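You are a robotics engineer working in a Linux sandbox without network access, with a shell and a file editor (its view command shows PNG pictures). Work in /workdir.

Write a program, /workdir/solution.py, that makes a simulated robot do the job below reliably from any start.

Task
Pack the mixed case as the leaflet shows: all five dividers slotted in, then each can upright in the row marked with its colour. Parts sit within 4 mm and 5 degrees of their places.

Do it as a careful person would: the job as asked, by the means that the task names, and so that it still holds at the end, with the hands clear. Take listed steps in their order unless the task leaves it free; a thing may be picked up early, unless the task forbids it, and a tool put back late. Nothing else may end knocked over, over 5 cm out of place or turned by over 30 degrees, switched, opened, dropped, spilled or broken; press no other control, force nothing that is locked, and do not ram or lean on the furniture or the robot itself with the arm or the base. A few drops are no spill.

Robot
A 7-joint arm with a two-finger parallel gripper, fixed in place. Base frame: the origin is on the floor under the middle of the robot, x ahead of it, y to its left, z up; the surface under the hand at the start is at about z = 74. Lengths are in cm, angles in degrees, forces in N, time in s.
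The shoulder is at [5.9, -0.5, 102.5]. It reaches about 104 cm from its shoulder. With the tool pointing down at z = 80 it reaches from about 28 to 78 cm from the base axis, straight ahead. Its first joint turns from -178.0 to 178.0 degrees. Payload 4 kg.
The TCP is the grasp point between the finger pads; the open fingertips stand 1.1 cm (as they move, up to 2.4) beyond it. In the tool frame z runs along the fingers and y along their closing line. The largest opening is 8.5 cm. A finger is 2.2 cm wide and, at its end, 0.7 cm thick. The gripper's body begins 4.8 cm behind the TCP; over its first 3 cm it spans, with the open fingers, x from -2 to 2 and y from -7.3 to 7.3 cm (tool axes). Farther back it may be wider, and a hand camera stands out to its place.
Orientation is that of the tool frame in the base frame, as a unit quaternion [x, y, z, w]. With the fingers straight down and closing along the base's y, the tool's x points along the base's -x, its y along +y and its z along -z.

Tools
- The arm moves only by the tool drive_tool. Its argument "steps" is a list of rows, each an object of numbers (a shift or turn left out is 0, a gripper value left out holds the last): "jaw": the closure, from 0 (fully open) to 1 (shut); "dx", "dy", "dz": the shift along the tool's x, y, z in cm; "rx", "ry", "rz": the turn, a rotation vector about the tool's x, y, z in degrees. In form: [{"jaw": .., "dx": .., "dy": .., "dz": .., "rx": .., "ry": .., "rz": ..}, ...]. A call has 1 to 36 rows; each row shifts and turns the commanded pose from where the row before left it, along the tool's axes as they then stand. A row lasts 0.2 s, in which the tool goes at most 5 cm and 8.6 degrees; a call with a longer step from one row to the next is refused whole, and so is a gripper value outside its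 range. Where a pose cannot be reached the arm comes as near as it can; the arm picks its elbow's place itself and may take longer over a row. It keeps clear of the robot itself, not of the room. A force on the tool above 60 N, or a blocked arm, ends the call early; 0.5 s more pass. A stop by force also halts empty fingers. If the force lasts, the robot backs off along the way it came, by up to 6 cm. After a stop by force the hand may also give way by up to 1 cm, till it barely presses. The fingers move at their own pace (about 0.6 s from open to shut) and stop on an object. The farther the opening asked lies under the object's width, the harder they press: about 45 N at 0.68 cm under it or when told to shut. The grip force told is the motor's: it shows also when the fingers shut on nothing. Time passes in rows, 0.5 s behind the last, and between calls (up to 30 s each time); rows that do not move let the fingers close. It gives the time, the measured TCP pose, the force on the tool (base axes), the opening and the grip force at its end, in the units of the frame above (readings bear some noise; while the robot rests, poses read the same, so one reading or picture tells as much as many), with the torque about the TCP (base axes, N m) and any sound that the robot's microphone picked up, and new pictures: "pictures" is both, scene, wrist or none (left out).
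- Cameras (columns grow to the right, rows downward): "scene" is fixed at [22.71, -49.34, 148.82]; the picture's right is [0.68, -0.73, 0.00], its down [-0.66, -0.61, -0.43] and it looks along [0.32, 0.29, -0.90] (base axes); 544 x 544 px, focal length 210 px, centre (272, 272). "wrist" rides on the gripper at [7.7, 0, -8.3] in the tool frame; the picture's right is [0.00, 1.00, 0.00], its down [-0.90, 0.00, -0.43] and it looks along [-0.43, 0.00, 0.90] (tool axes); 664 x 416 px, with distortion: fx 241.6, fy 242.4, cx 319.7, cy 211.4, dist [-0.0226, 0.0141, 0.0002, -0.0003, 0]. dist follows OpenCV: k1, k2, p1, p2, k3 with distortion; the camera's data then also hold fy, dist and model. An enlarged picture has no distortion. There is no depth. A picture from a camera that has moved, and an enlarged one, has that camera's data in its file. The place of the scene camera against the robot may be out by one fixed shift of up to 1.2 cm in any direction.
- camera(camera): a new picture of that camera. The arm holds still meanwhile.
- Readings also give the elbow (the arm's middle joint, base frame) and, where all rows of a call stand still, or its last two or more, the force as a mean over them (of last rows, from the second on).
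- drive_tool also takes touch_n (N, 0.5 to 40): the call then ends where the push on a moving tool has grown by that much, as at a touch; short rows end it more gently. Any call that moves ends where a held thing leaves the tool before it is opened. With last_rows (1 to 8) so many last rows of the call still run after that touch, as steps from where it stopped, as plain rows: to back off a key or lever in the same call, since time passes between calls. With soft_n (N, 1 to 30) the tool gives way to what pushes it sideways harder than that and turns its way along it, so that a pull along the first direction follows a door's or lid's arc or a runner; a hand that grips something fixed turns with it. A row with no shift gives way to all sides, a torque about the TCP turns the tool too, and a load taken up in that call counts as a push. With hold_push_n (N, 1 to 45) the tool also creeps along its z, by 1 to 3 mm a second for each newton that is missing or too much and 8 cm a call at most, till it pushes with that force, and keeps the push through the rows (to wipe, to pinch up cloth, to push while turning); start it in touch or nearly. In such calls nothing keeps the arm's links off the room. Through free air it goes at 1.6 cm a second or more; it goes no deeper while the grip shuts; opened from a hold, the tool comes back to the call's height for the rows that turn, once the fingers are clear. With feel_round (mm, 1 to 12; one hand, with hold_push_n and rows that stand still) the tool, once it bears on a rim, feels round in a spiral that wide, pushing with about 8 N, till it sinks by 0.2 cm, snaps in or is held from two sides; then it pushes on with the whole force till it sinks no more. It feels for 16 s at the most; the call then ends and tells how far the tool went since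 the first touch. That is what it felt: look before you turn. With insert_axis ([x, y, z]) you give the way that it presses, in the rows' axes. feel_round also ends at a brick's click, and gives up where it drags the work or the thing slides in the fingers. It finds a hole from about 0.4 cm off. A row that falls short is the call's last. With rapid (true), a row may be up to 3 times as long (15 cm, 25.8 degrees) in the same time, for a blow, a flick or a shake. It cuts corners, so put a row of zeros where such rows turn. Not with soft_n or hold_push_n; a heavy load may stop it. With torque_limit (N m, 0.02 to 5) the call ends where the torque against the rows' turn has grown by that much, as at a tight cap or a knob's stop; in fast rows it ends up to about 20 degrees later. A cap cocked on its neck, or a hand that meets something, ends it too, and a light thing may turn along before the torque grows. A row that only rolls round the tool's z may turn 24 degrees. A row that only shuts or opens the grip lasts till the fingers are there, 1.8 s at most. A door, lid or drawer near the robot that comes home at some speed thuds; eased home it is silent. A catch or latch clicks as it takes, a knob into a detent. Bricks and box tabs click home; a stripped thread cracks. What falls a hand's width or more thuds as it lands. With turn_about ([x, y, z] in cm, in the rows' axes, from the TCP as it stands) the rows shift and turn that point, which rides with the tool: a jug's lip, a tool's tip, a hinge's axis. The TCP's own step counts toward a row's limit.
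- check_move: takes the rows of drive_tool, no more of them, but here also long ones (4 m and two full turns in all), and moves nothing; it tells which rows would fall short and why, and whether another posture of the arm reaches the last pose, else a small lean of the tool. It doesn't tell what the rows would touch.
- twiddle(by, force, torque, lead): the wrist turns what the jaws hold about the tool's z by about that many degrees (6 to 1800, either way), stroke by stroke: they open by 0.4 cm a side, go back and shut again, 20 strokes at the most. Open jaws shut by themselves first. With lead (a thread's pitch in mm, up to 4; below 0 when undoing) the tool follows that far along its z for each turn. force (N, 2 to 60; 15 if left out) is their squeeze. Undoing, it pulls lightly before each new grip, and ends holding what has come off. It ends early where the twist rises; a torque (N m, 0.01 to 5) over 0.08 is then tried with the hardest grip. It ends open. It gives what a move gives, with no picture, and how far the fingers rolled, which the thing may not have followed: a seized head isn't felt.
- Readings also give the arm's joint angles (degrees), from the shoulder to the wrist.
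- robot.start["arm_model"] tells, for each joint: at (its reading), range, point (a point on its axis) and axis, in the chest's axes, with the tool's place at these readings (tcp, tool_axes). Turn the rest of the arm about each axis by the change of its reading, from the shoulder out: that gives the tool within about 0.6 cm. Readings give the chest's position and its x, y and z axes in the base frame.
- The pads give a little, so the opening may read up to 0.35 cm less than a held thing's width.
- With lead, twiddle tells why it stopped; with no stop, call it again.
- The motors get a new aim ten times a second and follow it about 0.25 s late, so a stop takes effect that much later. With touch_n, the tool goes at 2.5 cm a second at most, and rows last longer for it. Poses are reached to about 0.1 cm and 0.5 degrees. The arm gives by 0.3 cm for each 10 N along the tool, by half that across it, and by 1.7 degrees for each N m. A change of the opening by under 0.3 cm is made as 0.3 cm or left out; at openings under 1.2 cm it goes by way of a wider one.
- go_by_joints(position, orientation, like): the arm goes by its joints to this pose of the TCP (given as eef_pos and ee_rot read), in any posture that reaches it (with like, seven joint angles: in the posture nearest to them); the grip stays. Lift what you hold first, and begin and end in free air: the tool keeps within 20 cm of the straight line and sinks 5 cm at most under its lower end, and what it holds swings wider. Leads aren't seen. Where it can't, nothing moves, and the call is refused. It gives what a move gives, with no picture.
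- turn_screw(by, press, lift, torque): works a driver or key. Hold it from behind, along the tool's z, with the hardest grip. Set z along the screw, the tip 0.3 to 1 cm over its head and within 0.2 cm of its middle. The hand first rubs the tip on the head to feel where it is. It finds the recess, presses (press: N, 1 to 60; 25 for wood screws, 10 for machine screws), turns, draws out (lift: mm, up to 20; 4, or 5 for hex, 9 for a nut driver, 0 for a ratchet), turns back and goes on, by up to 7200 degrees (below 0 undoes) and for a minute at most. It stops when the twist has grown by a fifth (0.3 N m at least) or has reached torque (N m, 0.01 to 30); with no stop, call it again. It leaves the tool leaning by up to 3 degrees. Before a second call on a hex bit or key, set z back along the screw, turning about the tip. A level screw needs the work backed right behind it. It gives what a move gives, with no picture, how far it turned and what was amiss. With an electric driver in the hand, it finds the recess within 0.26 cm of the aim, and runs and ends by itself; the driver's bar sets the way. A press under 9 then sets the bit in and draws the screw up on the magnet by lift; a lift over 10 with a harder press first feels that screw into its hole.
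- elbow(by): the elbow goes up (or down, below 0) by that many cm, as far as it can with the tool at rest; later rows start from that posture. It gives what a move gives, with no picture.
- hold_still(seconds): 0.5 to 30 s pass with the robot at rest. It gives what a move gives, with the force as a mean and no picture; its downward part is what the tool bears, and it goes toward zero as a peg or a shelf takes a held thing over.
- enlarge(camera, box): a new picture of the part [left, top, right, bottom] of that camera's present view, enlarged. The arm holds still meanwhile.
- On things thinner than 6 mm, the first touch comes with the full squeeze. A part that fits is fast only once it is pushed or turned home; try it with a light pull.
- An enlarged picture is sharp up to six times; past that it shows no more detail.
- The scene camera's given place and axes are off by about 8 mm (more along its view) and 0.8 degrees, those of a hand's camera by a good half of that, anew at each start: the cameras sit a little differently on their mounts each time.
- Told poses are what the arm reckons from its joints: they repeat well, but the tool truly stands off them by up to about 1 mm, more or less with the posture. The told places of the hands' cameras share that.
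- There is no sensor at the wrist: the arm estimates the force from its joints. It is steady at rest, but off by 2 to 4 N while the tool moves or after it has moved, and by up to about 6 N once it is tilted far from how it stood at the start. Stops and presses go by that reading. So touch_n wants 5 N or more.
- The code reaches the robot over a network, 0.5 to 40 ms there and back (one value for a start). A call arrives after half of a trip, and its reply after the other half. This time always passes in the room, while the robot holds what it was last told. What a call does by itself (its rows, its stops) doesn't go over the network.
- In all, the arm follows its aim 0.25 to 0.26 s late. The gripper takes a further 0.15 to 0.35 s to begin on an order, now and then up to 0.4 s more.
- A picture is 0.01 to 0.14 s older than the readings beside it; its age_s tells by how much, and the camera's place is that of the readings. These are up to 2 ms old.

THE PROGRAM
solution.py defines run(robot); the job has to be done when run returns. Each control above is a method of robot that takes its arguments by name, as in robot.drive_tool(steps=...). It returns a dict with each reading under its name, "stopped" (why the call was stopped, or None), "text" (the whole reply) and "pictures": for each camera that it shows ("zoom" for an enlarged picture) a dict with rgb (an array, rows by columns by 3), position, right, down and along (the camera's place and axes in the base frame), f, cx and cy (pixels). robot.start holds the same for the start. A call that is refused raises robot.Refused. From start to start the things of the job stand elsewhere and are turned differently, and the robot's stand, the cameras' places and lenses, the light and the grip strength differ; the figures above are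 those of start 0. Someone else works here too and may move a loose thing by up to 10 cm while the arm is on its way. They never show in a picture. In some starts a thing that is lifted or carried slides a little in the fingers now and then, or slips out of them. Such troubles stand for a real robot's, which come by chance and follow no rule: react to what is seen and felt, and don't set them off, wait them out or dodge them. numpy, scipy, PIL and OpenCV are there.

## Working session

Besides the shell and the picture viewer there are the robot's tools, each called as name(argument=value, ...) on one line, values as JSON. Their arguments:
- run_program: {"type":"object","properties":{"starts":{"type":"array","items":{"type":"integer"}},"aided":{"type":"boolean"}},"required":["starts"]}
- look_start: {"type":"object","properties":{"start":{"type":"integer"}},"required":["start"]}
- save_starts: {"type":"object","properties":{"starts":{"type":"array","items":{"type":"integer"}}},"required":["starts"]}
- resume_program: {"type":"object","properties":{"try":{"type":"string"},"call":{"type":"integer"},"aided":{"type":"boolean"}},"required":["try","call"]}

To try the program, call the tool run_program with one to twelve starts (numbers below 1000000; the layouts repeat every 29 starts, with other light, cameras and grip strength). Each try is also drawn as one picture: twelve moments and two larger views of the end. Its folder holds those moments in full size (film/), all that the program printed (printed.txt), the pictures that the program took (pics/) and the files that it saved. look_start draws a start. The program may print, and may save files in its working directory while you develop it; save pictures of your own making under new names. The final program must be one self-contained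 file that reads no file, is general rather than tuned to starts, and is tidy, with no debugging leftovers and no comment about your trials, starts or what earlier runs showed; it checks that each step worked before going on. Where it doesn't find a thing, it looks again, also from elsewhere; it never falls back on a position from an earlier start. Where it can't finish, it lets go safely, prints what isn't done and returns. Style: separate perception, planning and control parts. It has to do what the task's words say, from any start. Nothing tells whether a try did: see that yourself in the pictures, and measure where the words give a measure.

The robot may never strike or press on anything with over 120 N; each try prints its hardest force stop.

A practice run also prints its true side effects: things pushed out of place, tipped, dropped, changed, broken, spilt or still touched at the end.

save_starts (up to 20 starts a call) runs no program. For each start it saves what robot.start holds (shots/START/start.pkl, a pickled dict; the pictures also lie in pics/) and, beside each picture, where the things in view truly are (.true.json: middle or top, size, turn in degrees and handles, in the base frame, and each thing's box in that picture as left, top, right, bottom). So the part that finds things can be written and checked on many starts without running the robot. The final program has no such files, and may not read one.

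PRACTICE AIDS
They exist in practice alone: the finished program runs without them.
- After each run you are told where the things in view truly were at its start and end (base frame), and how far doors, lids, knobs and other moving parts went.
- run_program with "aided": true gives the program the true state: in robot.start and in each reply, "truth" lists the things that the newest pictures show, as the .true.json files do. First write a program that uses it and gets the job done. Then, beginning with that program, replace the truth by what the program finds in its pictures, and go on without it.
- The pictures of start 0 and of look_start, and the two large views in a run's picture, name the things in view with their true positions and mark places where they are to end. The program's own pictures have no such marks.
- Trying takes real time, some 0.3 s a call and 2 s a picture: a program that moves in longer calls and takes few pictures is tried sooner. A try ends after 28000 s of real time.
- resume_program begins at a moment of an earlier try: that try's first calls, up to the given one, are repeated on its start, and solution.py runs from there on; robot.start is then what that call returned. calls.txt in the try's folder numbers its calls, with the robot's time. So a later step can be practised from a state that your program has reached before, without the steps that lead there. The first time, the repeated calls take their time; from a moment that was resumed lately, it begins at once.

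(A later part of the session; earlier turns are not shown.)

```bash
cd /workdir; ls; ls dev; wc -l src/*; cp -r src dev/src_v4; cat src/40_job.py
```

```text
dev
pics
runs
shots
solution.py
src
start0
aided1.py
ba.py
build.py
calls.py
collect.py
data.py
ed.py
exp_insert.py
exp_jiggle.py
explib.py
hook_black.py
hook_drop.py
inhand.py
leaf.py
lg.sh
lib.py
logger.py
mont.py
moves.py
rep.py
runsearch.sh
src_v1
src_v2
src_v3
t1.py
t10.py
t11.py
t12.py
t13.py
t14.py
t15.py
t16.py
t17.py
t18.py
t19.py
t2.py
t20.py
t21.py
t22.py
t23.py
t24.py
t25.py
t26.py
t27.py
t28.py
t29.py
t3.py
t30.py
t31.py
t32.py
t33.py
t34.py
t4.py
t40.py
t41.py
t42.py
t43.py
t44.py
t45.py
t46.py
t47.py
t48.py
t5.py
t6.py
t7.py
t8.py
t9.py
t_cal.py
t_conf.py
t_div.py
t_held.py
t_lid.py
t_track.py
   266 src/00_geometry.py
   714 src/10_perception.py
   616 src/20_planning.py
   155 src/30_control.py
   484 src/40_job.py
  2235 total


# =============================================================================
# The job
# =============================================================================

TABLE_NEAR = 22.0
SWEEP = (-80, -57, -34, -11, 12, 35, 58)
MAX_STEPS, MAX_TROUBLES, MAX_SEARCHES = 90, 24, 3
MAX_TRIES = {Can: 24, Divider: 40}


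class Scout:
    """Takes the camera to viewpoints and keeps the world up to date with what it shows."""

    def __init__(self, arm, world):
        self.arm, self.world = arm, world
        self.doubts, self.examined, self.alarms, self.searches = [], [], set(), collections.Counter()

    def views_from(self, poses):
        arm, views = self.arm, []
        arm.open(MAX_OPENING)
        for pose in filter(None, poses):
            arm.untwist()
            if arm.drive(plan_transit(self.world, arm.pose, above_things(self.world, pose)), 4.5):
                raise Trouble("the arm was stopped on its way to a viewpoint")
            views.append(arm.look())
        return views

    def opposite_views(self, target, height, yaw, offset=(0, 0, 0)):
        """Two views of a point, half a turn apart, so that errors of the camera's mount cancel."""
        stances = [(yaw, np.array(offset)), (yaw + 180, -np.array(offset))]
        stances.sort(key=lambda stance: abs(wrap(stance[0] - swing_and_yaw(self.arm.pose)[1])))
        return self.views_from([viewpoint(target + height * UP + shift, target, angle) for angle, shift in stances])

    def views_round(self, target, angle, out):
        """Slanting views of a point from four sides, one of them at an angle."""
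        angles = sorted(wrap(angle - azimuth(target) + np.arange(0, 360, 90))) + np.array(azimuth(target))
        return self.views_from([viewpoint(np.r_[(target + out * heading(angle))[:2], max(target[2] + 24, 108)],
                                          target, angle) for angle in angles])

    def sweep(self, radius):
        """Views of the whole table."""
        poses = [within_reach(tool_down(SHOULDER + radius * heading(angle) + 17.5 * UP, angle + 90, 10))
                 for angle in SWEEP]
        self.arm.jump(poses[0])
        return self.views_from(poses)

    def view_case(self, stances):
        """Views of the case from above, for pairs of a turn from the arm's plane and a tilt."""
        middle, poses = self.world.case.p, []
        for change, tilt in stances:
            yaw = azimuth(middle) + change
            axes = tool_down(middle, yaw, tilt).R
            eye = middle + 116 * UP + (5 - tilt / 4.5) * heading(yaw)
            poses.append(within_reach(Pose(eye - axes @ CAMERA_IN_TOOL, axes)))
        return self.views_from(poses)

    # ---- Finding everything ----

    def survey(self):
        """Find everything anew."""
        world, first, views = self.world, self.world.case is None, []
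        for radius in (50, 38, 60):
            views += self.sweep(radius)
            if self.find_case(views):
                break
        else:
            raise Trouble("the case is not to be seen")
        close = self.view_case([(120, 10), (50, 0), (0, 25), (-60, 0), (-120, 20)])
        views += close
        world.case = fit_case(views, world.case, world.packed(Can), calibrate=first)[0]
        if first:
            balance_white(close, world.case)
        world.leaflet = world.leaflet or search_leaflet(views, Area((55, -40), (95, 40), 0.5))
        self.take_stock(views, close)
        self.find_missing(views)
        log("survey", world.case.p[:2], round(world.case.yaw, 2), self.arm.camera.mount, world.leaflet and world.leaflet.pose.p, [int(place.done) for place in world.places], "strays", [(thing.name, thing.middle) for thing in world.strays()], "missing", [part.name for part in world.unpacked(world.loose)])  # dev
        dump_world("survey", world, self.arm.camera)  # dev

    def find_case(self, views):
        world = self.world
        if world.case:
            pose, share, fixed = fit_case(views, world.case, world.packed(Can))
            if not fixed or share < 0.55:
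                pose = find_case(views, Area.around(world.case.p, 15, 0.5), world.case.yaw + np.arange(-60, 61, 2),
                                 world.packed(Can))
        else:
            pose = find_case(views, Area((22, -45), (78, 45), 0.5), np.arange(0, 180, 2), calibrate=True)
        world.case = pose or world.case
        return pose is not None

    def take_stock(self, views, close):
        """Note the cans and dividers that stand, and the places that have been filled."""
        world = self.world
        packed = [world.case.place(can.pose.p) for can in world.packed(Can)]
        lids = [(lid, paint) for lid, paint in find_lids(views, Area((18, -88), (98, 72), 0.2), world.case)
                if all(gap(lid, other) > 3 for other in packed)]
        world.loose = name_cans(lids, [part.colour for part in world.unpacked() if isinstance(part, Can)])
        for place in world.places:
            if not place.done and isinstance(place.part, Divider):
                place.done = is_seated(close, place.thing(world.case))
        if not all(place.done for place in world.places[:len(DIVIDER_PLACES)]):
            for divider in find_standing_dividers(views, Area((20, -60), (80, 55), 0.2), np.arange(0, 180, 2)):
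                wanted = [part.name for part in world.unpacked(world.loose)]
                if divider.name in wanted and not over_case(world.case, divider.middle, 1.0):
                    world.loose.append(divider)
        world.loose = [thing for thing in world.loose if all(gap(thing.middle, doubt) > 1.5 for doubt in self.doubts)]
        self.doubts = []
        self.sort_out()

    def sort_out(self):
        """Count loose cans that stand in a cell of their colour as packed, and note the racks and the table."""
        world = self.world
        for place, can in itertools.product(world.places, list(world.loose)):
            if isinstance(can, Can) and can.standing and can.name == place.part.name and not place.done:
                if gap(can.pose.p, place.thing(world.case).pose.p) < 0.7:
                    place.done = True
                    world.loose.remove(can)
        world.note_racks()
        world.note_table()

    def find_missing(self, views):
        """Search for the parts that neither stand nor are packed, if need be from elsewhere too."""
        world = self.world
        for radius in (None, 62):
            missing = [part for part in world.unpacked(world.loose) if self.searches[part.name] < MAX_SEARCHES]
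            if missing and radius:
                views = views + self.sweep(radius)
            for part in missing:
                found = Search(views, part, world.solids()).anywhere(Area((24, -88), (95, 66), 1.5))
                log(" search", part.name, [(round(score, 2), thing.middle) for score, thing in found])  # dev
                for _, guess in [entry for entry in found if entry[0] > 0.04][:3]:
                    if self.examine(guess):
                        break
                else:
                    self.searches[part.name] += bool(radius)

    def examine(self, thing):
        """Measure a loose thing's pose from close by; gives it, or None if it is not there."""
        world = self.world
        world.loose = [other for other in world.loose if other is not thing] + [thing]
        if isinstance(thing, Can):
            views = self.views_round(thing.middle, angle_of(thing.pose.R[:, 2]), 25)
        else:
            views = self.views_round(thing.middle, angle_of(thing.pose.R[:, 1] + 0.5 * thing.pose.R[:, 0]), 18)
        world.loose.remove(thing)
        if len(views) < 2:
            return None
        score, found = Search(views, thing, world.solids()).near(thing.middle, thing.pose)
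        found = settled(right_way_up(views, found), world.case)
        log(" examine", found.name, round(score, 2), found.middle, "yaw", round(found.pose.yaw), "tilt", round(180 - lean_of(found.pose)), len(views))  # dev
        dump_world("examine", world, self.arm.camera, thing=found.name, pose=found.pose, guess=thing.pose, score=score, views=len(views))  # dev
        if score < 0.26 or found.middle[0] < TABLE_NEAR:
            return None
        world.loose.append(found)
        self.examined.append(found)
        self.sort_out()
        return found

    def read_labels(self):
        """Look at the long walls from outside and lay out the cells by the colours marked there."""
        world, views = self.world, []
        for shift, out, side in itertools.product((0, -10, 10), (16, 24), (-1, 1)):
            wall = world.case.place([0, side * CASE_HALF[1], RIM])
            eye = world.case.place([shift, side * (CASE_HALF[1] + out), 108])
            views += self.views_from([viewpoint(eye, wall, azimuth(eye))])
            labels = read_labels(views, world.case, world.loose) if views else None
            if labels:
                log("labels", labels, len(views))  # dev
                return world.add_cells(labels)
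        raise Trouble("the marks on the case are not to be made out")

    # ---- Checks on the way ----

    def alarm(self, message):
        """Ask for a new survey, unless one has just been made for the same reason."""
        if message not in self.alarms:
            self.alarms.add(message)
            raise Trouble(message)

    def check_scene(self, view):
        """Make sure that the standing cans which the view should show are still in their places."""
        loose = self.world.loose
        for can in loose:
            if isinstance(can, Can) and can.standing and lid_in_view(view, can.pose.p):
                in_sight = view.sees_past(can.pose.p + circle(2.7, 8), [other for other in loose if other is not can])
                if in_sight.all() and centre_lid(view, can.pose.p)[1] < LID_CONTRAST:
                    self.alarm(f"a {can.name} is no longer where it was")

    def check_case(self):
        """Make sure that the case has not moved."""
        world = self.world
        note("hover_case", pose=world.case, share=1)  # dev
        if not case_in_place(self.arm.look(), world.case, world.packed(), world.loose):
            self.alarm("the case is no longer where it was")

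    def doubt(self, thing):
        self.doubts.append(thing.middle)
        raise Trouble(f"the {thing.name} is not where it was seen")

    def measure_can(self, can):
        view = self.arm.look()
        lid, contrast = centre_lid(view, can.pose.p)
        log("  measure", lid - can.pose.p, round(contrast, 2))  # dev
        if contrast < LID_CONTRAST:
            self.doubt(can)
        can.pose = Pose(lid, can.pose.R)
        self.check_scene(view)

    def measure_divider(self, divider):
        """Measure a standing divider closely, and with it its rack."""
        edge = divider.top_edge
        views = self.opposite_views(edge.p, 27, azimuth(edge.p) + 90)
        found = measure_divider(views, edge, 0.25) if views else None
        if not found or found.kind != divider.kind:
            self.doubt(divider)
        self.world.loose[self.world.loose.index(divider)] = found
        for rack in self.world.racks:
            if rack.holds(found.middle):
                rack.follow(found.pose)
        self.check_scene(views[0])
        return found

    def measure_rack(self, rack):
        """Measure where the slots of a rack lie; gives how far it has moved."""
        before, top = rack.pose, TABLE + RACK_HEIGHT
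        views = self.opposite_views(rack.pose.at_height(top).p, 30, azimuth(rack.pose.p) + 90)
        lines = [trace_line(views, (slot @ Pose(shift * Y)).at_height(top), RACK_LENGTH / 2 - 1, slot_evidence)
                 for slot in rack.slots for shift in (0, -1, 1) if views]
        line, share = max(lines, key=lambda entry: entry[1], default=(None, 0))
        if share > 0.7:
            rack.follow(line)
        log("  rack", round(share, 2), before.local(rack.pose.p), round(rack.pose.yaw - before.yaw, 2))  # dev
        return rack.pose @ before.inverse()

    def confirm(self, place):
        """Look from above whether a part sits in its place, and measure the case again."""
        world = self.world
        middle = world.case.at_height(RIM).p
        if isinstance(place.part, Divider):
            yaw = azimuth(middle) + 90
            views = self.opposite_views(middle, 32, yaw, 7 * heading(yaw + wrap(world.case.yaw + 45 - yaw, 90)))
        else:
            yaw = azimuth(middle) + wrap(world.case.yaw + 90 - azimuth(middle), 180)
            views = self.views_from([viewpoint(middle + 35 * UP - 2 * heading(yaw), middle - 2 * heading(yaw), yaw)])
        pose, share, fixed = fit_case(views, world.case, world.packed(Can), world.loose) if views else (None, 0, False)
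        note("high_case", pose=pose, share=share)  # dev
        if share < 0.5 or not fixed:
            raise Trouble("the case is no longer where it was")
        world.case = pose
        if isinstance(place.part, Divider):
            place.done = is_seated(views, place.thing(pose))
        else:
            for cell in world.places[len(DIVIDER_PLACES):]:
                expected = cell.thing(pose).pose.p
                if cell is place or (cell.done and lid_in_view(views[0], expected)):
                    lid, contrast = centre_lid(views[0], expected)
                    log("  lid", lid - expected, round(contrast, 2)) if cell is place or contrast < 0.7 else None  # dev
                    cell.done = contrast > LID_CONTRAST and gap(lid, expected) < 0.55
                    if not cell.done:
                        raise Trouble(f"a {cell.part.name} does not sit in its place")
        if not place.done:
            raise Trouble(f"the {place.part.name} does not sit in its place")
        self.alarms.clear()


class Packer:
    """Fills the places of the case one after the other."""

    def __init__(self, robot):
        self.arm, self.world = Arm(robot), World()
        self.scout = Scout(self.arm, self.world)
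        self.tries, self.origin = collections.Counter(), None

    def work(self):
        """Take steps until none is left; after any trouble free the hand and look at everything again."""
        troubles, surveyed = 0, False
        for _ in range(MAX_STEPS):
            try:
                self.free_hand()
                if not surveyed:
                    self.scout.survey()
                    surveyed = True
                if not self.step():
                    if self.world.unpacked():
                        self.scout.alarm("no part that is left can be moved")
                    return
            except (Trouble, self.arm.robot.Refused) as trouble:
                print(f"Looking again: {trouble}.")
                troubles, surveyed = troubles + 1, False
                if troubles >= MAX_TROUBLES:
                    return

    def finish(self):
        """Leave the hand empty and clear, and say what is not done."""
        arm = self.arm
        for _ in range(3):
            with contextlib.suppress(Trouble, arm.robot.Refused):
                self.free_hand()
                arm.rise(110)
                break
        left = [part.name for part in self.world.unpacked()]
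        print(f"Not packed: {', '.join(left)}." if left else "The case is packed.")

    def step(self):
        """Right a fallen part or else fill the next place; tells whether there was something to do."""
        world = self.world
        if any(self.right(thing) for thing in world.strays() if self.may_try(thing)):
            return True
        for place in world.places:
            if not place.done:
                if self.may_try(place.part) and self.fill(place):
                    return True
                if isinstance(place.part, Divider):
                    return False
        if len(world.places) == len(DIVIDER_PLACES):
            self.scout.read_labels()
            return True
        return False

    def may_try(self, part):
        return self.tries[part.name] < MAX_TRIES[type(part)]

    def fill(self, place):
        """Bring a part into a place, or to a spot for a better grip; tells whether one could be moved."""
        world = self.world
        log("FILL", place.part.name, place.part.pose.p[:2])  # dev
        things = [thing for thing in world.loose if thing.name == place.part.name and thing.standing]
        if isinstance(place.part, Divider):
            things = map(self.scout.measure_divider, sorted(things, key=lambda thing: gap(thing.middle, world.case.p)))
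        else:
            things.sort(key=lambda thing: -gap(thing.middle, SHOULDER))
        for thing in things:
            move = Planner(world, thing).packing(place)
            if move:
                self.pack(move, place)
                return True
        for can in things:
            move = Planner(world, can).regripping(place)
            if move:
                self.shift(move)
                return True
        return False

    def right(self, thing):
        """Take a fallen or misplaced part a step towards standing ready; tells whether anything was done."""
        log("RIGHT", thing.name, thing.middle)  # dev
        dump_world("right", self.world, self.arm.camera, index=self.world.loose.index(thing))  # dev
        if not Planner(self.world, thing).righting():
            return False
        self.tries[thing.name] += 1
        found = thing if thing in self.scout.examined else self.scout.examine(thing)
        if not found:
            raise Trouble(f"the {thing.name} is not where it was seen")
        move = found in self.world.strays() and Planner(self.world, found).righting()
        if move:
            if move.target.rack:
                move.pose = self.scout.measure_rack(move.target.rack) @ move.pose
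            self.shift(move)
        return True

    # ---- Handling ----

    def pack(self, move, place):
        """Carry a part to the case, put it in and see that it sits."""
        arm = self.arm
        if not self.pick(move):
            return
        self.carry(move.pose)
        self.scout.check_case()
        above, goal = arm.pose, move.pose @ arm.grip.pose
        note("put", thing=move.thing.name, pose=move.pose)  # dev
        if isinstance(move.thing, Divider):
            arm.move([goal.at_height(above.p[2])])
            arm.feel(jiggle(goal, move.pose), 0.3)
            seated = arm.pose.p[2] < goal.p[2] + 6.5 and self.lower(goal) < DIVIDER_HEIGHT / 2 - 0.5
        else:
            arm.settle(goal.at_height(above.p[2]))
            seated = self.lower(goal) < MAX_SLIDE
        if not seated:
            arm.move([arm.pose.at_height(above.p[2])], step=1.2)
            raise Trouble(f"the {move.thing.name} does not go in")
        self.release()
        self.scout.confirm(place)

    def shift(self, move):
        """Carry a part to a pose in which it waits for a new grip."""
        if self.pick(move):
            self.set_down(move.pose, move.target.rack is not None)

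    def pick(self, move):
        """Take a thing and lift it clear; tells whether it still sits well enough in the fingers to go on."""
        arm, thing, grip = self.arm, move.thing, move.grip
        self.tries[thing.name] += 1
        log(" pick", thing.name, thing.pose.p, "grip", grip.pose.p, grip.width, round(grip.opening, 1), grip.grazing, round(grip.cost, 2), "tool", swing_and_yaw(grip.on(thing)), "->", move.pose.p, move.pose.R[2], swing_and_yaw(move.pose @ grip.pose))  # dev
        self.world.attempts.append(grip.on(thing))
        self.scout.examined.clear()
        arm.open(grip.opening)
        stand_off = within_reach(backed_off(grip.on(thing), STAND_OFF))
        arm.untwist()
        arm.move(plan_transit(self.world, arm.pose, stand_off))
        arm.lift_elbow()
        if isinstance(thing, Can) and thing.standing:
            self.scout.measure_can(thing)
        goal = grip.on(thing)
        note("pick", thing=thing.name, pose=thing.pose)  # dev
        arm.move([within_reach(backed_off(goal, 6.0))])
        if grip.grazing:
            advance = fingertip(grip.width) - fingertip(grip.opening)
            arrived = arm.feel([backed_off(goal, -advance - 1.0)]) < 1.7
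            arm.move([backed_off(arm.pose, advance - 0.3)])
        else:
            arrived = arm.feel([goal]) < 0.5
        if not (arrived and arm.take(thing, grip)):
            arm.open(grip.opening)
            arm.move([stand_off], step=1.5)
            self.scout.doubt(thing)
        self.world.loose.remove(thing)
        self.origin = arm.carried().pose if thing.standing else None
        arm.drive([lifted(self.world, arm.carried(), arm.grip)], 1.2)
        log("   NECK") if arm.grip.width != grip.width else None  # dev
        return arm.grip.width == grip.width or not thing.standing

    def carry(self, pose):
        arm, world = self.arm, self.world
        path = plan_carry(world, Relief(world.solids(), CARRY_MARGIN), arm.carried(), arm.grip, pose, slack=-1.5)
        if not path:
            raise Trouble(f"there is no way for the {arm.held.name}")
        arm.move(path, step=2.4)

    def lower(self, goal):
        """Lower the tool towards a pose until its load bears; gives how high above that pose it stays."""
        self.arm.feel([goal.shifted(-1.2 * UP)])
        log(" SEAT", round(self.arm.pose.p[2] - goal.p[2], 2))  # dev
        return self.arm.pose.p[2] - goal.p[2]

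    def find_slot(self, pose):
        """Feel to both sides for a slot with a corner of the held divider; gives the tool's goal in that slot."""
        arm, heights = self.arm, []
        tipped = corner_first(arm.held.at(pose)) @ arm.grip.pose
        arm.move([tipped.at_height(arm.pose.p[2])])
        for shift in (0, *np.outer(np.r_[1:7, 0.5:6], (0.13, -0.13)).ravel(), 0):
            aside = shift * pose.R[:, 1]
            above = [arm.pose.shifted(0.6 * UP), tipped.shifted(aside).at_height(arm.pose.p[2] + 0.6)] * bool(heights)
            arm.feel(above + [tipped.shifted(aside - 0.6 * UP)])
            heights.append(arm.pose.p[2] - tipped.p[2])
            log(" PROBE", round(shift, 2), round(heights[-1], 2), round((arm.pose.p - tipped.p) @ pose.R[:, 1], 2))  # dev
            if heights[-1] < max(0.6, np.median(heights) - 1.0):
                break
        goal = (pose @ arm.grip.pose).shifted(arm.pose.p - tipped.p)
        arm.feel([arm.pose.shifted(0.4 * UP), goal.shifted(0.4 * UP)], 0.3)
        return goal.shifted(-heights[-1] * UP)

    def set_down(self, pose, in_slot):
        """Carry the held thing to a pose, lower it until it bears and let go."""
        arm, thing = self.arm, self.arm.held.at(pose)
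        self.carry(pose)
        goal = self.find_slot(pose) if in_slot else pose @ arm.grip.pose
        if self.lower(goal) > MAX_SLIDE:
            raise Trouble(f"something is in the way of the {thing.name}")
        self.release()
        self.world.loose.append(thing)

    def release(self):
        arm = self.arm
        arm.open(arm.grip.release)
        arm.move([backed_off(arm.pose, 5.0)], step=1.5)
        arm.move([within_reach(backed_off(arm.pose, STAND_OFF - 5.0))])

    def free_hand(self):
        """Put what is held back where it stood, or failing that straight down."""
        arm, origin, self.origin = self.arm, self.origin, None
        if arm.held and origin:
            self.set_down(origin, isinstance(arm.held, Divider))
        elif arm.held:
            self.lower(arm.pose.shifted((TABLE - arm.pose.place(arm.load)[:, 2].min()) * UP))
            self.release()


def run(robot):
    packer = Packer(robot)
    packer.work()
    packer.finish()
```

```bash
cd /workdir; cat src/20_planning.py
```

```text
# =============================================================================
# Planning
# =============================================================================

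class Place:
    """Where one part belongs: the part in the case's frame, and whether it is there."""

    def __init__(self, part):
        self.part, self.done = part, False

    def thing(self, case):
        return self.part.at(case @ self.part.pose)


class World:
    """What is known about the things on the table."""

    def __init__(self):
        self.case = self.leaflet = None
        self.racks, self.loose = [], []
        self.places = [Place(Divider(kind, level(x, y, SEATED_TOP - DIVIDER_HEIGHT / 2, yaw)))
                       for kind, x, y, yaw in DIVIDER_PLACES]
        self.footprints = np.zeros((0, 2))
        self.attempts = []  # the tool poses at which a grip has been tried

    def add_cells(self, labels):
        for colour, column in itertools.product(COLOURS, COLUMNS):
            self.places.append(Place(Can(colour, level(ROWS[labels.index(colour)], column, LID + CASE_FLOOR))))

    def packed(self, kind=object):
        """The parts that are in their places, in the case's frame."""
        return [place.part for place in self.places if place.done and isinstance(place.part, kind)]

    def unpacked(self, known=()):
        """One part for each of the job that is neither packed nor among the known things."""
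        parts = [place.part for place in self.places[:len(DIVIDER_PLACES)]]
        parts += [Can(colour, Pose()) for colour in COLOURS for _ in COLUMNS]
        for thing in self.packed() + list(known):
            parts = [part for part in parts if part.name != thing.name] + [
                part for part in parts if part.name == thing.name][1:]
        return parts

    def strays(self):
        """The loose things that do not stand on the table or in a rack."""
        return [thing for thing in self.loose if not thing.standing or over_case(self.case, thing.middle)]

    def note_racks(self):
        """Put a rack under standing dividers that have none yet, in place of one that has been moved."""
        for kind in DIVIDER_LENGTH:
            poses = [thing.pose for thing in self.loose if thing.name == f"{kind} divider" and thing.standing]
            if not all(any(rack.holds(pose.p) for rack in self.racks) for pose in poses):
                rack = Rack(Pose(np.mean([pose.p for pose in poses], 0), poses[0].R).at_height(TABLE), len(poses))
                self.racks = [rack] + [other for other in self.racks if gap(other.pose.p, rack.pose.p) > 14]

    def case_solids(self):
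        (x, y), z, wall = CASE_HALF, CASE_HEIGHT / 2, CASE_WALL / 2
        floor, boxes = Box(self.case.at_height(TABLE), (x, y, CASE_FLOOR), ("shade",)), []
        for side in (-1, 1):
            boxes += [((side * (x - wall), 0, TABLE + z), (wall, y, z)),
                      ((0, side * (y - wall), TABLE + z), (x, wall, z)),
                      ((side * (x + 0.5), 0, RIM - 0.8), (0.5, 5, 0.6))]
        return [floor] + [Box(self.case @ Pose(middle), half) for middle, half in boxes]

    def solids(self, without=None):
        fixed = self.case_solids() + self.racks + [self.leaflet] * bool(self.leaflet)
        return (fixed + [place.thing(self.case) for place in self.places if place.done]
                + [thing for thing in self.loose if thing is not without])

    def note_table(self):
        """Remember where things stand: the table reaches at least that far."""
        standing = [thing for thing in self.loose if isinstance(thing, Can) and thing.standing]
        points = [solid.pose.place(solid.outline)[:, :2] for solid in standing + self.case_solids()[:1]]
        points = np.vstack([self.footprints] + points)
        self.footprints = points[spatial.ConvexHull(points).vertices]

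    def table_margin(self, points):
        """How far level points surely lie inside the table's edge."""
        sides = spatial.ConvexHull(self.footprints).equations
        return -(points[..., :2] @ sides[:, :2].T + sides[:, 2]).max(-1)

    def table_area(self, step):
        return Area(self.footprints.min(0) - 25, self.footprints.max(0) + 25, step)


# ---- The arm's reach and the hand's room -------------------------------------

def wrist_of(pose):
    return pose.p - WRIST_TO_TCP * pose.R[:, 2]


def swing_and_yaw(pose):
    """The tool's lean from straight down as a rotation vector, and its yaw counted from the arm's plane."""
    axis = np.cross(-UP, pose.R[:, 2])
    swing = axis / max(norm(axis), 1e-9) * lean_of(pose)
    plane = azimuth(wrist_of(pose))
    return swing, plane + wrap(angle_of(turn(-swing) @ pose.R[:, 0]) - plane)


def blend(a, b, fractions):
    """Poses between two tool poses, turning the way round that the wrist can follow."""
    (swing_a, yaw_a), (swing_b, yaw_b) = swing_and_yaw(a), swing_and_yaw(b)
    return [Pose(a.p + f * (b.p - a.p),
                 turn(swing_a + f * (swing_b - swing_a)) @ tool_down(a.p, yaw_a + f * (yaw_b - yaw_a)).R)
            for f in fractions]


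def reachable(pose, slack=0.0):
    """Whether the arm, elbow up, takes a tool pose well away from its joints' limits and a straight wrist."""
    arm = wrist_of(pose) - SHOULDER
    length = norm(arm)
    if not WRIST_RANGE[0] + slack <= length <= WRIST_RANGE[1] - min(slack, 0) / 2 or norm(arm[:2]) < 18 + slack:
        return False
    drop = math.degrees(math.acos((length ** 2 + FOREARM ** 2 - UPPER_ARM ** 2) / (2 * length * FOREARM)))
    forearm = turn(drop * heading(angle_of(arm) + 90)) @ arm / length
    bend = math.degrees(math.acos(np.clip(forearm @ pose.R[:, 2], -1, 1)))
    swing, yaw = swing_and_yaw(pose)
    return 22 + 2 * slack < bend < 110 - min(slack, 0) and abs(yaw - angle_of(arm)) < 140 - 0.3 * norm(swing) - min(slack, 0)


def within_reach(pose):
    """The pose, drawn towards the robot as far as the arm's length demands."""
    arm = wrist_of(pose) - SHOULDER
    excess = norm(arm[:2]) - math.sqrt(max(WRIST_RANGE[1] ** 2 - arm[2] ** 2, 0)) + 0.01
    return pose.shifted(-max(excess, 0) * heading(angle_of(arm)))


def viewpoint(eye, target, yaw):
    """A tool pose that puts the camera near the eye point, facing the target, turned near a yaw."""
    for pull, pitch in itertools.product((0, -4, 4, -8, 8, -12, 12, 16, 20, 24, 28, 32), (18, 5)):
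        place = eye - pull * heading(azimuth(eye))
        sight = (target - place) / norm(target - place)
        axis = np.cross(-UP, sight)
        swing = turn(axis / max(norm(axis), 1e-9) * math.degrees(math.acos(-sight[2])))
        for change in sorted(range(-180, 180, 15), key=abs):
            axes = swing @ tool_down(place, yaw + change, pitch).R
            pose = Pose(place - axes @ CAMERA_IN_TOOL, axes)
            if reachable(pose, 8) and lean_of(pose) < 50:
                return pose
    return None


def box_points(*spans):
    """Points on the surface of a box that is given by its spans along x, y and z."""
    points = lattice(*(np.linspace(low, high, math.ceil((high - low) / 1.8) + 1) for low, high in spans))
    return points[(np.isclose(points, np.min(spans, 1)) | np.isclose(points, np.max(spans, 1))).any(1)]


@functools.lru_cache(None)
def hand_points(width):
    """Points on the fingers, the gripper's body, the camera and the wrist, in the tool frame."""
    finger = np.vstack([np.linspace(a, b, math.ceil(norm(b - a).max() / 0.7) + 1).reshape(-1, 3)
                        for a, b in finger_links(width)])
    finger = np.unique(np.vstack([finger, finger * [0, 1, 1]]).round(2), axis=0)
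    parts = [finger, finger * [1, -1, 1],
             box_points((-2, 2), (-3.6, 3.6), (-8, -4.8)), box_points((-5.4, -2), (-2, 2), (-12, -8.5)),
             box_points((6.3, 9.8), (-1.6, 1.6), (-12, -8.2)), box_points((2, 8.2), (-5.2, 5.2), (-17, -14))]
    parts += [circle(4.2 if z > -14 else 4.9, 12, z) for z in np.arange(-10.3, -37, -3.2)]
    return np.vstack(parts)


class Obstacles:
    """Measures the room between points and the table or a set of solids."""

    def __init__(self, solids):
        self.solids = solids
        corners = [solid.pose.place(solid.outline) for solid in solids]
        self.low, self.high = np.array([c.min(0) - 3 for c in corners]), np.array([c.max(0) + 3 for c in corners])

    def room(self, points):
        """The least distance, up to 3 cm."""
        least = min(3.0, points[:, 2].min() - TABLE)
        points = points[points[:, 2] < self.high[:, 2].max()]
        if len(points):
            for k in np.flatnonzero(((self.low < points.max(0)) & (self.high > points.min(0))).all(1)):
                least = min(least, self.solids[k].distance(points).min())
        return least


class Relief:
    """The height of what stands on the table, widened by a margin."""

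    def __init__(self, solids, margin):
        self.area = Area((-20, -110), (125, 110), 0.5)
        self.heights = np.full(self.area.shape, TABLE, np.float32)
        for solid in solids:
            corners = solid.pose.place(solid.outline)
            low, high = self.cells(corners.min(0) - 0.5), self.cells(corners.max(0) + 1)
            xs, ys = self.area.xs[low[0]:high[0]], self.area.ys[low[1]:high[1]]
            zs = np.arange(corners[:, 2].max(), corners[:, 2].min() - 0.5, -0.5)
            inside = solid.distance(lattice(xs, ys, zs)).reshape(len(xs), len(ys), len(zs)) < 0.25
            patch = self.heights[low[0]:high[0], low[1]:high[1]]
            np.maximum(patch, (inside * zs).max(-1), out=patch, casting="unsafe")
        size = 2 * round(margin / self.area.step) + 1
        self.heights = cv2.dilate(self.heights, cv2.getStructuringElement(cv2.MORPH_ELLIPSE, (size, size)))

    def cells(self, points):
        cells = np.round((points[..., :2] - self.area.low) / self.area.step).astype(int)
        return np.clip(cells, 0, np.array(self.area.shape) - 1)

    def lowest(self, places, offsets):
        """How low origins at level places may go before one of the offset points touches."""
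        cells = self.cells(places[..., None, :2] + offsets[..., :2])
        return (self.heights[cells[..., 0], cells[..., 1]] - offsets[..., 2]).max(-1)


# ---- Paths -------------------------------------------------------------------

HEADROOM, CARRY_MARGIN = 2.5, 1.0
MAX_SLIDE = 5.5
STAND_OFF = 9.0


def plan_transit(world, start, goal):
    """Tool poses from start to goal: up, across above every can, and down."""
    relief = Relief(world.solids() if world.case else [], 3.0)
    poses = blend(start, goal, np.linspace(0, 1, 24))
    offsets = np.array([hand_points(MAX_OPENING) @ pose.R.T for pose in poses])
    height = max(relief.lowest(np.array([pose.p for pose in poses]), offsets).max(),
                 LID + CASE_FLOOR - offsets[..., 2].min()) + HEADROOM
    return [within_reach(pose.at_height(max(pose.p[2], height))) for pose in poses] + [goal]


def above_things(world, pose):
    """The tool pose, raised as far as the open hand needs to stay clear of all things."""
    relief = Relief(world.solids() if world.case else [], 2.0)
    lowest = relief.lowest(pose.p, hand_points(MAX_OPENING) @ pose.R.T) + HEADROOM
    return within_reach(pose.at_height(max(pose.p[2], lowest)))


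def outermost(points, count):
    """A well spread selection of points, beginning with the one farthest along the tool."""
    chosen = [points[:, 2].argmax()]
    distances = norm(points - points[chosen[0]])
    while len(chosen) < count:
        chosen.append(distances.argmax())
        distances = np.minimum(distances, norm(points - points[chosen[-1]]))
    return points[chosen]


def lifted(world, thing, grip):
    """The tool's pose with the held thing raised clear of the table, its rack or the case."""
    bottom = thing.pose.place(thing.outline)[:, 2].min()
    if over_case(world.case, thing.middle, 1.0):
        support = RIM
    else:
        support = TABLE + RACK_HEIGHT * isinstance(thing, Divider)
    return (thing.pose @ grip.pose).shifted(max(support + grip.slide - bottom, 0) * UP)


def drop_risk(world, places, drops):
    """What it costs to carry a thing for 1 cm at places, as far above the table as given."""
    return 1 + 8 * ramp(drops, 6.5, 12) + 0.7 * np.maximum(drops - 12, 0) + 12 * ramp(world.table_margin(places), 3, -2)


def safest_route(world, relief, offsets, bottom, start, goal):
    """Level points from start to goal along which the offset points can stay low and over the table."""
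    area = world.table_area(1.0)
    places = area.points(TABLE)
    risks = drop_risk(world, places, relief.lowest(places, offsets) + bottom - TABLE)
    risks = (risks + ndimage.gaussian_filter(risks, 1.5)).ravel()
    cells = lattice(*map(range, area.shape)).astype(int)
    edges = []
    for step in ((1, 0), (0, 1), (1, 1), (1, -1), (2, 1), (2, -1), (1, 2), (1, -2)):
        first = np.flatnonzero(((cells + step >= 0) & (cells + step < area.shape)).all(1))
        second = first + step[0] * area.shape[1] + step[1]
        edges.append([math.hypot(*step) * (risks[first] + risks[second]), first, second])
    weights, first, second = np.hstack(edges)
    graph = sparse.csr_array((weights, (first.astype(np.int32), second.astype(np.int32))), (len(cells),) * 2)
    ends = [gap(places, point).argmin() for point in (start, goal)]
    previous = sparse.csgraph.dijkstra(graph, False, ends[1], return_predecessors=True)[1]
    route = ends[:1]
    while route[-1] != ends[1]:
        route.append(previous[route[-1]])
    route = ndimage.gaussian_filter1d(places.reshape(-1, 3)[route, :2], 1.0, axis=0, mode="nearest")
    return np.vstack([start[:2], route[2:-2], goal[:2]])


def plan_carry(world, relief, thing, grip, target, slack=0.0):
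    """Tool poses that bring a thing over a target pose and keep it low on the way, or None."""
    start, goal = lifted(world, thing, grip), lifted(world, thing.at(target), grip)
    load, hand = grip.pose.local(thing.outline), hand_points(round(grip.width, 1))
    points = np.vstack([load, outermost(hand[hand[:, 2] > -18], 70), outermost(hand[hand[:, 2] <= -18], 20)])
    headroom = np.outer(np.where(np.arange(len(points)) < len(load), grip.slide, HEADROOM), UP)
    routes = [np.array([start.p[:2], goal.p[:2]])]
    routes += [safest_route(world, relief, points @ pose.R.T - headroom, (load @ pose.R[2]).min(), start.p, goal.p)
               for pose in (start, goal)]
    fractions = np.linspace(0, 1, 81)
    places, lengths = [], []
    for route in routes:
        run = np.r_[0, np.cumsum(gap(route[1:], route[:-1]) + 1e-6)]
        places.append(np.column_stack([np.interp(fractions * run[-1], run, side) for side in route.T]))
        lengths.append(run[-1])
    places, steps = np.array(places), np.array(lengths)[:, None] * fractions[1]
    best = (np.inf, None, None)
    for timing in ((0.1, 0.85), (0.6, 0.95), (0.05, 0.4)):
        poses = blend(start, goal, ramp(fractions, *timing))
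        offsets = np.array([points @ pose.R.T for pose in poses])
        heights = ease_heights(relief.lowest(places, offsets - headroom), steps, start.p[2], goal.p[2])
< truncated lines 301-321 >
...  heights = np.maximum(heights, np.maximum(first * (columns <= near), last * (columns >= count - 1 - near)))
    heights = ndimage.maximum_filter1d(heights, 3)
    apart = np.abs(columns[:, None] - columns)
    return (heights[:, None] - 2.5 * np.maximum(steps[..., None], 0.2) * apart).max(-1)


def corner_first(divider):
    """A divider's pose in a slot, tipped in its own plane so that one end of its lowest edge leads."""
    normal = divider.pose.R[:, 1]
    along, points = np.cross(normal, UP), divider.pose.place(divider.outline)
    half = min(((points - divider.middle) @ along).max(), RACK_LENGTH / 2)
    corner = np.r_[divider.middle[:2], SLOT_FLOOR] + half * along
    return turned_about(divider.pose, corner, math.degrees(math.atan(0.6 / half)) * normal)


def jiggle(goal, divider):
    """Tool poses that circle while a divider, even one that has slid, passes the rim and finds its guides."""
    heights = np.arange(10.4, 6.2, -0.05)
    shifts = np.resize(circle(1, 6), (len(heights), 3)) * [0.3, 0.15, 0] + np.outer(heights, UP)
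    return [goal.shifted(divider.R @ shift) for shift in shifts] + [goal.shifted(6.0 * UP)]


# ---- Grips -------------------------------------------------------------------

MAX_LEAN = 63.0


@dataclasses.dataclass
class Grip:
    """A way to hold a thing: the tool's pose in the thing's frame, and the openings on it and round it."""
    pose: Pose
    width: float
    opening: float
    release: float
    cost: float
    squeeze: float = 0.0  # the opening to ask for
    slide: float = MAX_SLIDE  # the room to leave under the thing in case it slides
    raising: Pose = Pose()  # how the closing fingers turn the thing, in its own frame
    grazing: bool = False  # whether the fingertips go down onto what the thing lies on

    def taken(self, thing):
        return thing.at(thing.pose @ self.raising)

    def on(self, thing):
        return thing.pose @ self.raising @ self.pose


def backed_off(pose, distance):
    return pose @ Pose(-distance * UP)


def fits_hand(thing, pose):
    """Whether a thing stays clear of the palm and the camera with the tool at a pose in its frame."""
    x, _, z = pose.local(thing.outline).T
    return not ((z < -4.4) & (np.abs(x) < 2.6) | (z < -7.5) & (np.abs(x - 2.2) < 8.4)).any()


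def can_grips(can):
    """Grips round the body: near the lid if the can is upright, else as near its middle as may be."""
    width, yaws = 2 * CAN_RADIUS, range(0, 360, 15)
    if can.pose.R[2, 2] > 0.85:
        return [Grip(tool_down(-3.1 * UP, yaw, tilt), width, MAX_OPENING, 7.6, 0.05 * abs(tilt))
                for tilt in (0, 12, 24, 36, 46, -12, -22) for yaw in yaws]
    grips = []
    for depth, tilt in itertools.product((3.1, 4.2, 5.5, CAN_HEIGHT / 2, 10.2, 11.5, 12.6), range(-170, 181, 10)):
        poses = [backed_off(tool_down(-depth * UP, yaw, tilt), 0.5) for yaw in yaws]
        if fits_hand(can, poses[0]):
            grips += [Grip(pose, width, MAX_OPENING, 7.6, 0.2 * abs(depth - CAN_HEIGHT / 2) + 2 * abs(aside),
                           raising=Pose(aside * pose.R[:, 1])) for pose in poses for aside in (0, -0.55, 0.55)]
    return grips


def face_pose(offset, height, yaw, tilt):
    return backed_off(tool_down([offset, 0, height], yaw, tilt), fingertip(DIVIDER_THICKNESS))


def top_grips():
    """Grips on a standing divider's faces; those at the middle, deep and straight, are best."""
    stances = itertools.product((0, -2, 2, -4, 4, -7.2, 7.2), (3.0, 2.2), (0, 180), (0, -15, 15, -30, 30))
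    return [Grip(face_pose(offset, DIVIDER_HEIGHT / 2 - depth, yaw, tilt), DIVIDER_THICKNESS, 2.0, 2.0,
                 0.3 * abs(offset) + 0.04 * abs(tilt) + (3.0 - depth), slide=3.6)
            for offset, depth, yaw, tilt in stances]


def face_grips(divider):
    """Grips on a fallen divider's faces from all round, also such that raise it about its lower edge."""
    stances = itertools.product(np.linspace(-1, 1, 11) * (divider.half[0] - 1.4), (-1.3, 0, 1.3), (0, 180),
                                range(-180, 180, 15))
    poses = [(pose, stance[0]) for stance in stances for pose in [face_pose(*stance)] if fits_hand(divider, pose)]
    grips = []
    for side, angle in [(1, 0), *itertools.product((-1, 1), (-24, -12, 12, 24))]:
        hinge = Pose(side * DIVIDER_HEIGHT / 2 * UP)
        raising = hinge @ Pose(R=turn(angle * X)) @ hinge.inverse()
        swing = DIVIDER_HEIGHT * math.sin(math.radians(abs(angle)))
        if angle == 0 or (side * divider.pose.R[2, 2] < 0.1 and divider.pose.R[2] @ raising.p > 0.2 * swing):
            opening = min(2.4 + 2 * swing, MAX_OPENING)
            grips += [Grip(pose, DIVIDER_THICKNESS, opening, 2.0, 0.1 * abs(offset) + 0.06 * abs(angle), raising=raising)
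                      for pose, offset in poses]
    return grips


def edge_grips(divider):
    """Light grips across a fallen divider's two long edges, between its notches."""
    stances = [(1.5, tilt) for tilt in (0, -20, 20, -35, 35, -45, 45, -55, 55)] + [(0.7, 0), (0.15, 0)]
    offsets = [offset for offset in 1.8 * np.arange(-7, 8) if abs(offset) < divider.half[0] - 1.3
               and np.abs(offset - np.array(NOTCHES[divider.kind][0])).min() > 1.7]
    grips = []
    for face, offset, yaw, (depth, tilt) in itertools.product((-90, 90), offsets, (0, 180), stances):
        pose = Pose(R=turn(face * X)) @ backed_off(tool_down(offset * X, yaw, tilt), fingertip(DIVIDER_HEIGHT) - depth)
        grazing = depth < DIVIDER_THICKNESS
        if fits_hand(divider, pose) and not (grazing and abs(divider.pose.R[2, 1]) < 0.99):
            grips.append(Grip(pose, DIVIDER_HEIGHT, MAX_OPENING, 8.0, 0.15 * abs(offset) + 2.5 - depth,
                              squeeze=DIVIDER_HEIGHT - 0.4, grazing=grazing))
    return grips


def grips_for(thing):
    if isinstance(thing, Can):
        grips = can_grips(thing)
    else:
        grips = top_grips() if thing.standing else face_grips(thing) + edge_grips(thing)
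    return [grip for grip in grips if lean_of(grip.on(thing)) < MAX_LEAN]


# ---- Moves -------------------------------------------------------------------

@dataclasses.dataclass
class Target:
    """A pose in which to put a thing down."""
    pose: Pose
    cost: float = 0.0
    yaws: range = None  # for a can: the turns about its axis that the tool may have there
    focus: np.ndarray = None  # a point that the camera had best be near
    rack: Rack = None  # the rack in whose slot it lies

    def poses(self, grip):
        if self.yaws is None:
            return [self.pose]
        return [self.pose @ level(0, 0, 0, yaw - angle_of(grip.pose.R[:, 1]) - 90) for yaw in self.yaws]


@dataclasses.dataclass
class Move:
    """A thing, a grip for it, the target to bring it to and its exact pose there."""
    thing: object
    grip: Grip
    target: Target
    pose: Pose


def crowding(obstacles, pose, widths, least):
    """A cost for having the hand at a pose and bringing it there; infinite without the least room."""
    if not all(map(reachable, (pose, pose.shifted(3 * UP), within_reach(backed_off(pose, STAND_OFF))))):
        return np.inf
    room = 3.0
    for distance, width in [(0, width) for width in widths] + [(d, widths[0]) for d in (2.5, 5, 9)]:
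        room = min(room, obstacles.room(backed_off(pose, distance).place(hand_points(width))))
        if room < least:
            return np.inf
    stretch = norm(wrist_of(pose) + 10 * UP - SHOULDER) - WRIST_RANGE[1]
    return 2 * max(0.0, 1.2 - room) + 0.4 * max(0.0, stretch) + 0.06 * max(0.0, lean_of(pose) - 46)


def choose_target(obstacles, tool, grip, targets):
    """The least cost at which a grip can put its thing into one of the targets, that target and the pose."""
    options, yaw = [], swing_and_yaw(tool)[1]
    for target in targets:
        for pose in target.poses(grip):
            goal = pose @ grip.pose
            if lean_of(goal) < MAX_LEAN:
                aside = 0 if target.focus is None else gap(goal.place(CAMERA_IN_TOOL), target.focus)
                options.append((target.cost + 0.04 * aside + 0.003 * abs(swing_and_yaw(goal)[1] - yaw), target, pose))
    best = np.inf, None, None
    for cost, target, pose in sorted(options, key=lambda option: option[0]):
        if cost < best[0]:
            cost += crowding(obstacles, pose @ grip.pose, (grip.release, grip.width), 0.3)
            best = (cost, target, pose) if cost < best[0] else best
    return best


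class Planner:
    """Plans the moves of one thing among all the others."""

    def __init__(self, world, thing):
        self.world, self.thing = world, thing
        self.solids = world.solids(without=thing)
        self.obstacles, self.relief = Obstacles(self.solids), Relief(self.solids, CARRY_MARGIN)
        self.others = [other for other in world.loose if other is not thing]

    def picks(self, thing):
        """The grips that the hand has room for, with their costs, best first; those tried before cost more."""
        least, picks = 0.45 if thing.standing else 0.2, []
        for grip in grips_for(thing):
            tool = grip.on(thing)
            cost = crowding(self.obstacles, backed_off(tool, 0.8 * grip.grazing), (grip.opening, grip.width), least)
            if cost < np.inf:
                tries = sum(norm(tool.p - other.p) < 1.5 and angle_between(tool, other) < 22
                            for other in self.world.attempts)
                picks.append((grip.cost + cost + 0.7 * tries ** 2, grip))
        return sorted(picks, key=lambda pick: pick[0])

    def is_free(self, target):
        """Whether no loose thing lies in a target or above it."""
        points = np.vstack([target.pose.place(self.thing.outline) + rise * UP for rise in (0, 1.5, 3, 6, 9)])
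        least = 0.1 if isinstance(self.thing, Can) else 0.8
        return all(other.distance(points).min() > least for other in self.others)

    def move(self, thing, picks, targets):
        """The best way to bring the thing from a pose into one of the targets, or None."""
        targets, best = list(filter(self.is_free, targets)), (np.inf, None)
        for cost, grip in picks if targets else []:
            if cost + min(target.cost for target in targets) >= best[0] - 0.3:
                break
            extra, target, pose = choose_target(self.obstacles, grip.on(thing), grip, targets)
            if cost + extra < best[0] and plan_carry(self.world, self.relief, grip.taken(thing), grip, pose):
                best = cost + extra, Move(thing, grip, target, pose)
        return best[1]

    def first_of(self, thing, picks, targets, goes_on):
        """The best move to a target from which the thing can go on, or None."""
        for _ in range(5):
            move = self.move(thing, picks, targets)
            if move is None or goes_on(thing.at(move.pose)):
                return move
            targets = [target for target in targets if target is not move.target]
        return None

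    def packing(self, place, thing=None):
        """The move into a place, or None."""
        thing, pose = thing or self.thing, place.thing(self.world.case).pose
        if isinstance(thing, Can):
            targets = [Target(pose, yaws=range(45, 360, 90), focus=self.world.case.p)]
        else:
            targets = [Target(pose @ level(0, 0, 0, yaw)) for yaw in (0, 180)]
        return self.move(thing, self.picks(thing), targets)

    def regripping(self, place):
        """A move of a standing can to a spot from which it can go into a place, or None."""
        return self.first_of(self.thing, self.picks(self.thing), self.standing_spots(),
                             lambda can: self.packing(place, can))

    def righting(self, thing=None, stages=None):
        """The first move on the way to having a fallen thing stand again, or None."""
        thing = thing or self.thing
        if stages is None and isinstance(thing, Can):
            stages = [self.standing_spots(), self.lying_spots()]
        elif stages is None:
            stages = [self.slots(on_end=False), self.slots(on_end=True), self.rests_on_case()]
        picks = self.picks(thing)
        for rank, targets in enumerate(stages):
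            move = self.first_of(thing, picks, targets, lambda after: rank == 0 or self.righting(after, stages[:rank]))
            if move:
                return move
        return None

    def free_spots(self, radius):
        """A few spread out spots with a free radius round them and their costs; near and roomy ones first."""
        grid = self.world.table_area(1.5).points(TABLE).reshape(-1, 3)
        grid = grid[self.world.table_margin(grid) > CAN_RADIUS, :2]
        tight, roomy = (Relief(self.solids, margin).lowest(grid, np.zeros((1, 3))) <= TABLE
                        for margin in (radius, radius + 3))
        costs = 0.04 * gap(grid, self.thing.middle) + 0.01 * gap(grid, self.world.case.p) + 1.0 * ~roomy
        spots = []
        for k in np.argsort(costs):
            if tight[k] and len(spots) < 10 and all(gap(grid[k], spot) > 7 for spot, _ in spots):
                spots.append((grid[k], costs[k]))
        return spots

    def standing_spots(self):
        return [Target(level(*spot, LID), cost, range(0, 360, 30)) for spot, cost in self.free_spots(CAN_RADIUS + 1.5)]

    def lying_spots(self):
        lying = Pose(CAN_HEIGHT / 2 * X, turn(90 * Y))
        return [Target(level(*spot, TABLE + CAN_RADIUS, yaw) @ lying, cost, range(0, 360, 180))
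                for spot, cost in self.free_spots(CAN_HEIGHT / 2 + 1.5)[:4] for yaw in range(0, 360, 45)]

    def slots(self, on_end):
        """The poses of a divider in the racks' slots, upright or standing on either end."""
        if on_end:
            stances = [Pose(self.thing.half[0] * UP, turn(angle * Y)) for angle in (-90, 90)]
        else:
            stances = [Pose(DIVIDER_HEIGHT / 2 * UP)]
        fixed = Obstacles([solid for solid in self.solids if not isinstance(solid, Rack)])
        targets = [Target(slot @ level(shift, 0, 0, yaw) @ stance, 0.2 * abs(shift), rack=rack)
                   for rack in self.world.racks for slot in rack.slots
                   for shift, yaw, stance in itertools.product((0, -2.5, 2.5), (0, 180), stances)]
        return [target for target in targets if fixed.room(target.pose.place(self.thing.outline) + UP) > 1.0]

    def rests_on_case(self):
        """The poses of a divider lying flat across the case: on its rim, or a short one on the long ones."""
        short = self.thing.kind == "short"
        if short and not all(place.done for place in self.world.places[:2]):
            return []
        stances = itertools.product((0, -PITCH, PITCH), (-1, 1) if short else (0,), (90, 270), (-90, 90))
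        return [Target(self.world.case @ level(x, y, RIM + DIVIDER_THICKNESS / 2, yaw) @ Pose(R=turn(face * X)),
                       0.03 * abs(x)) for x, y, yaw, face in stances]
```

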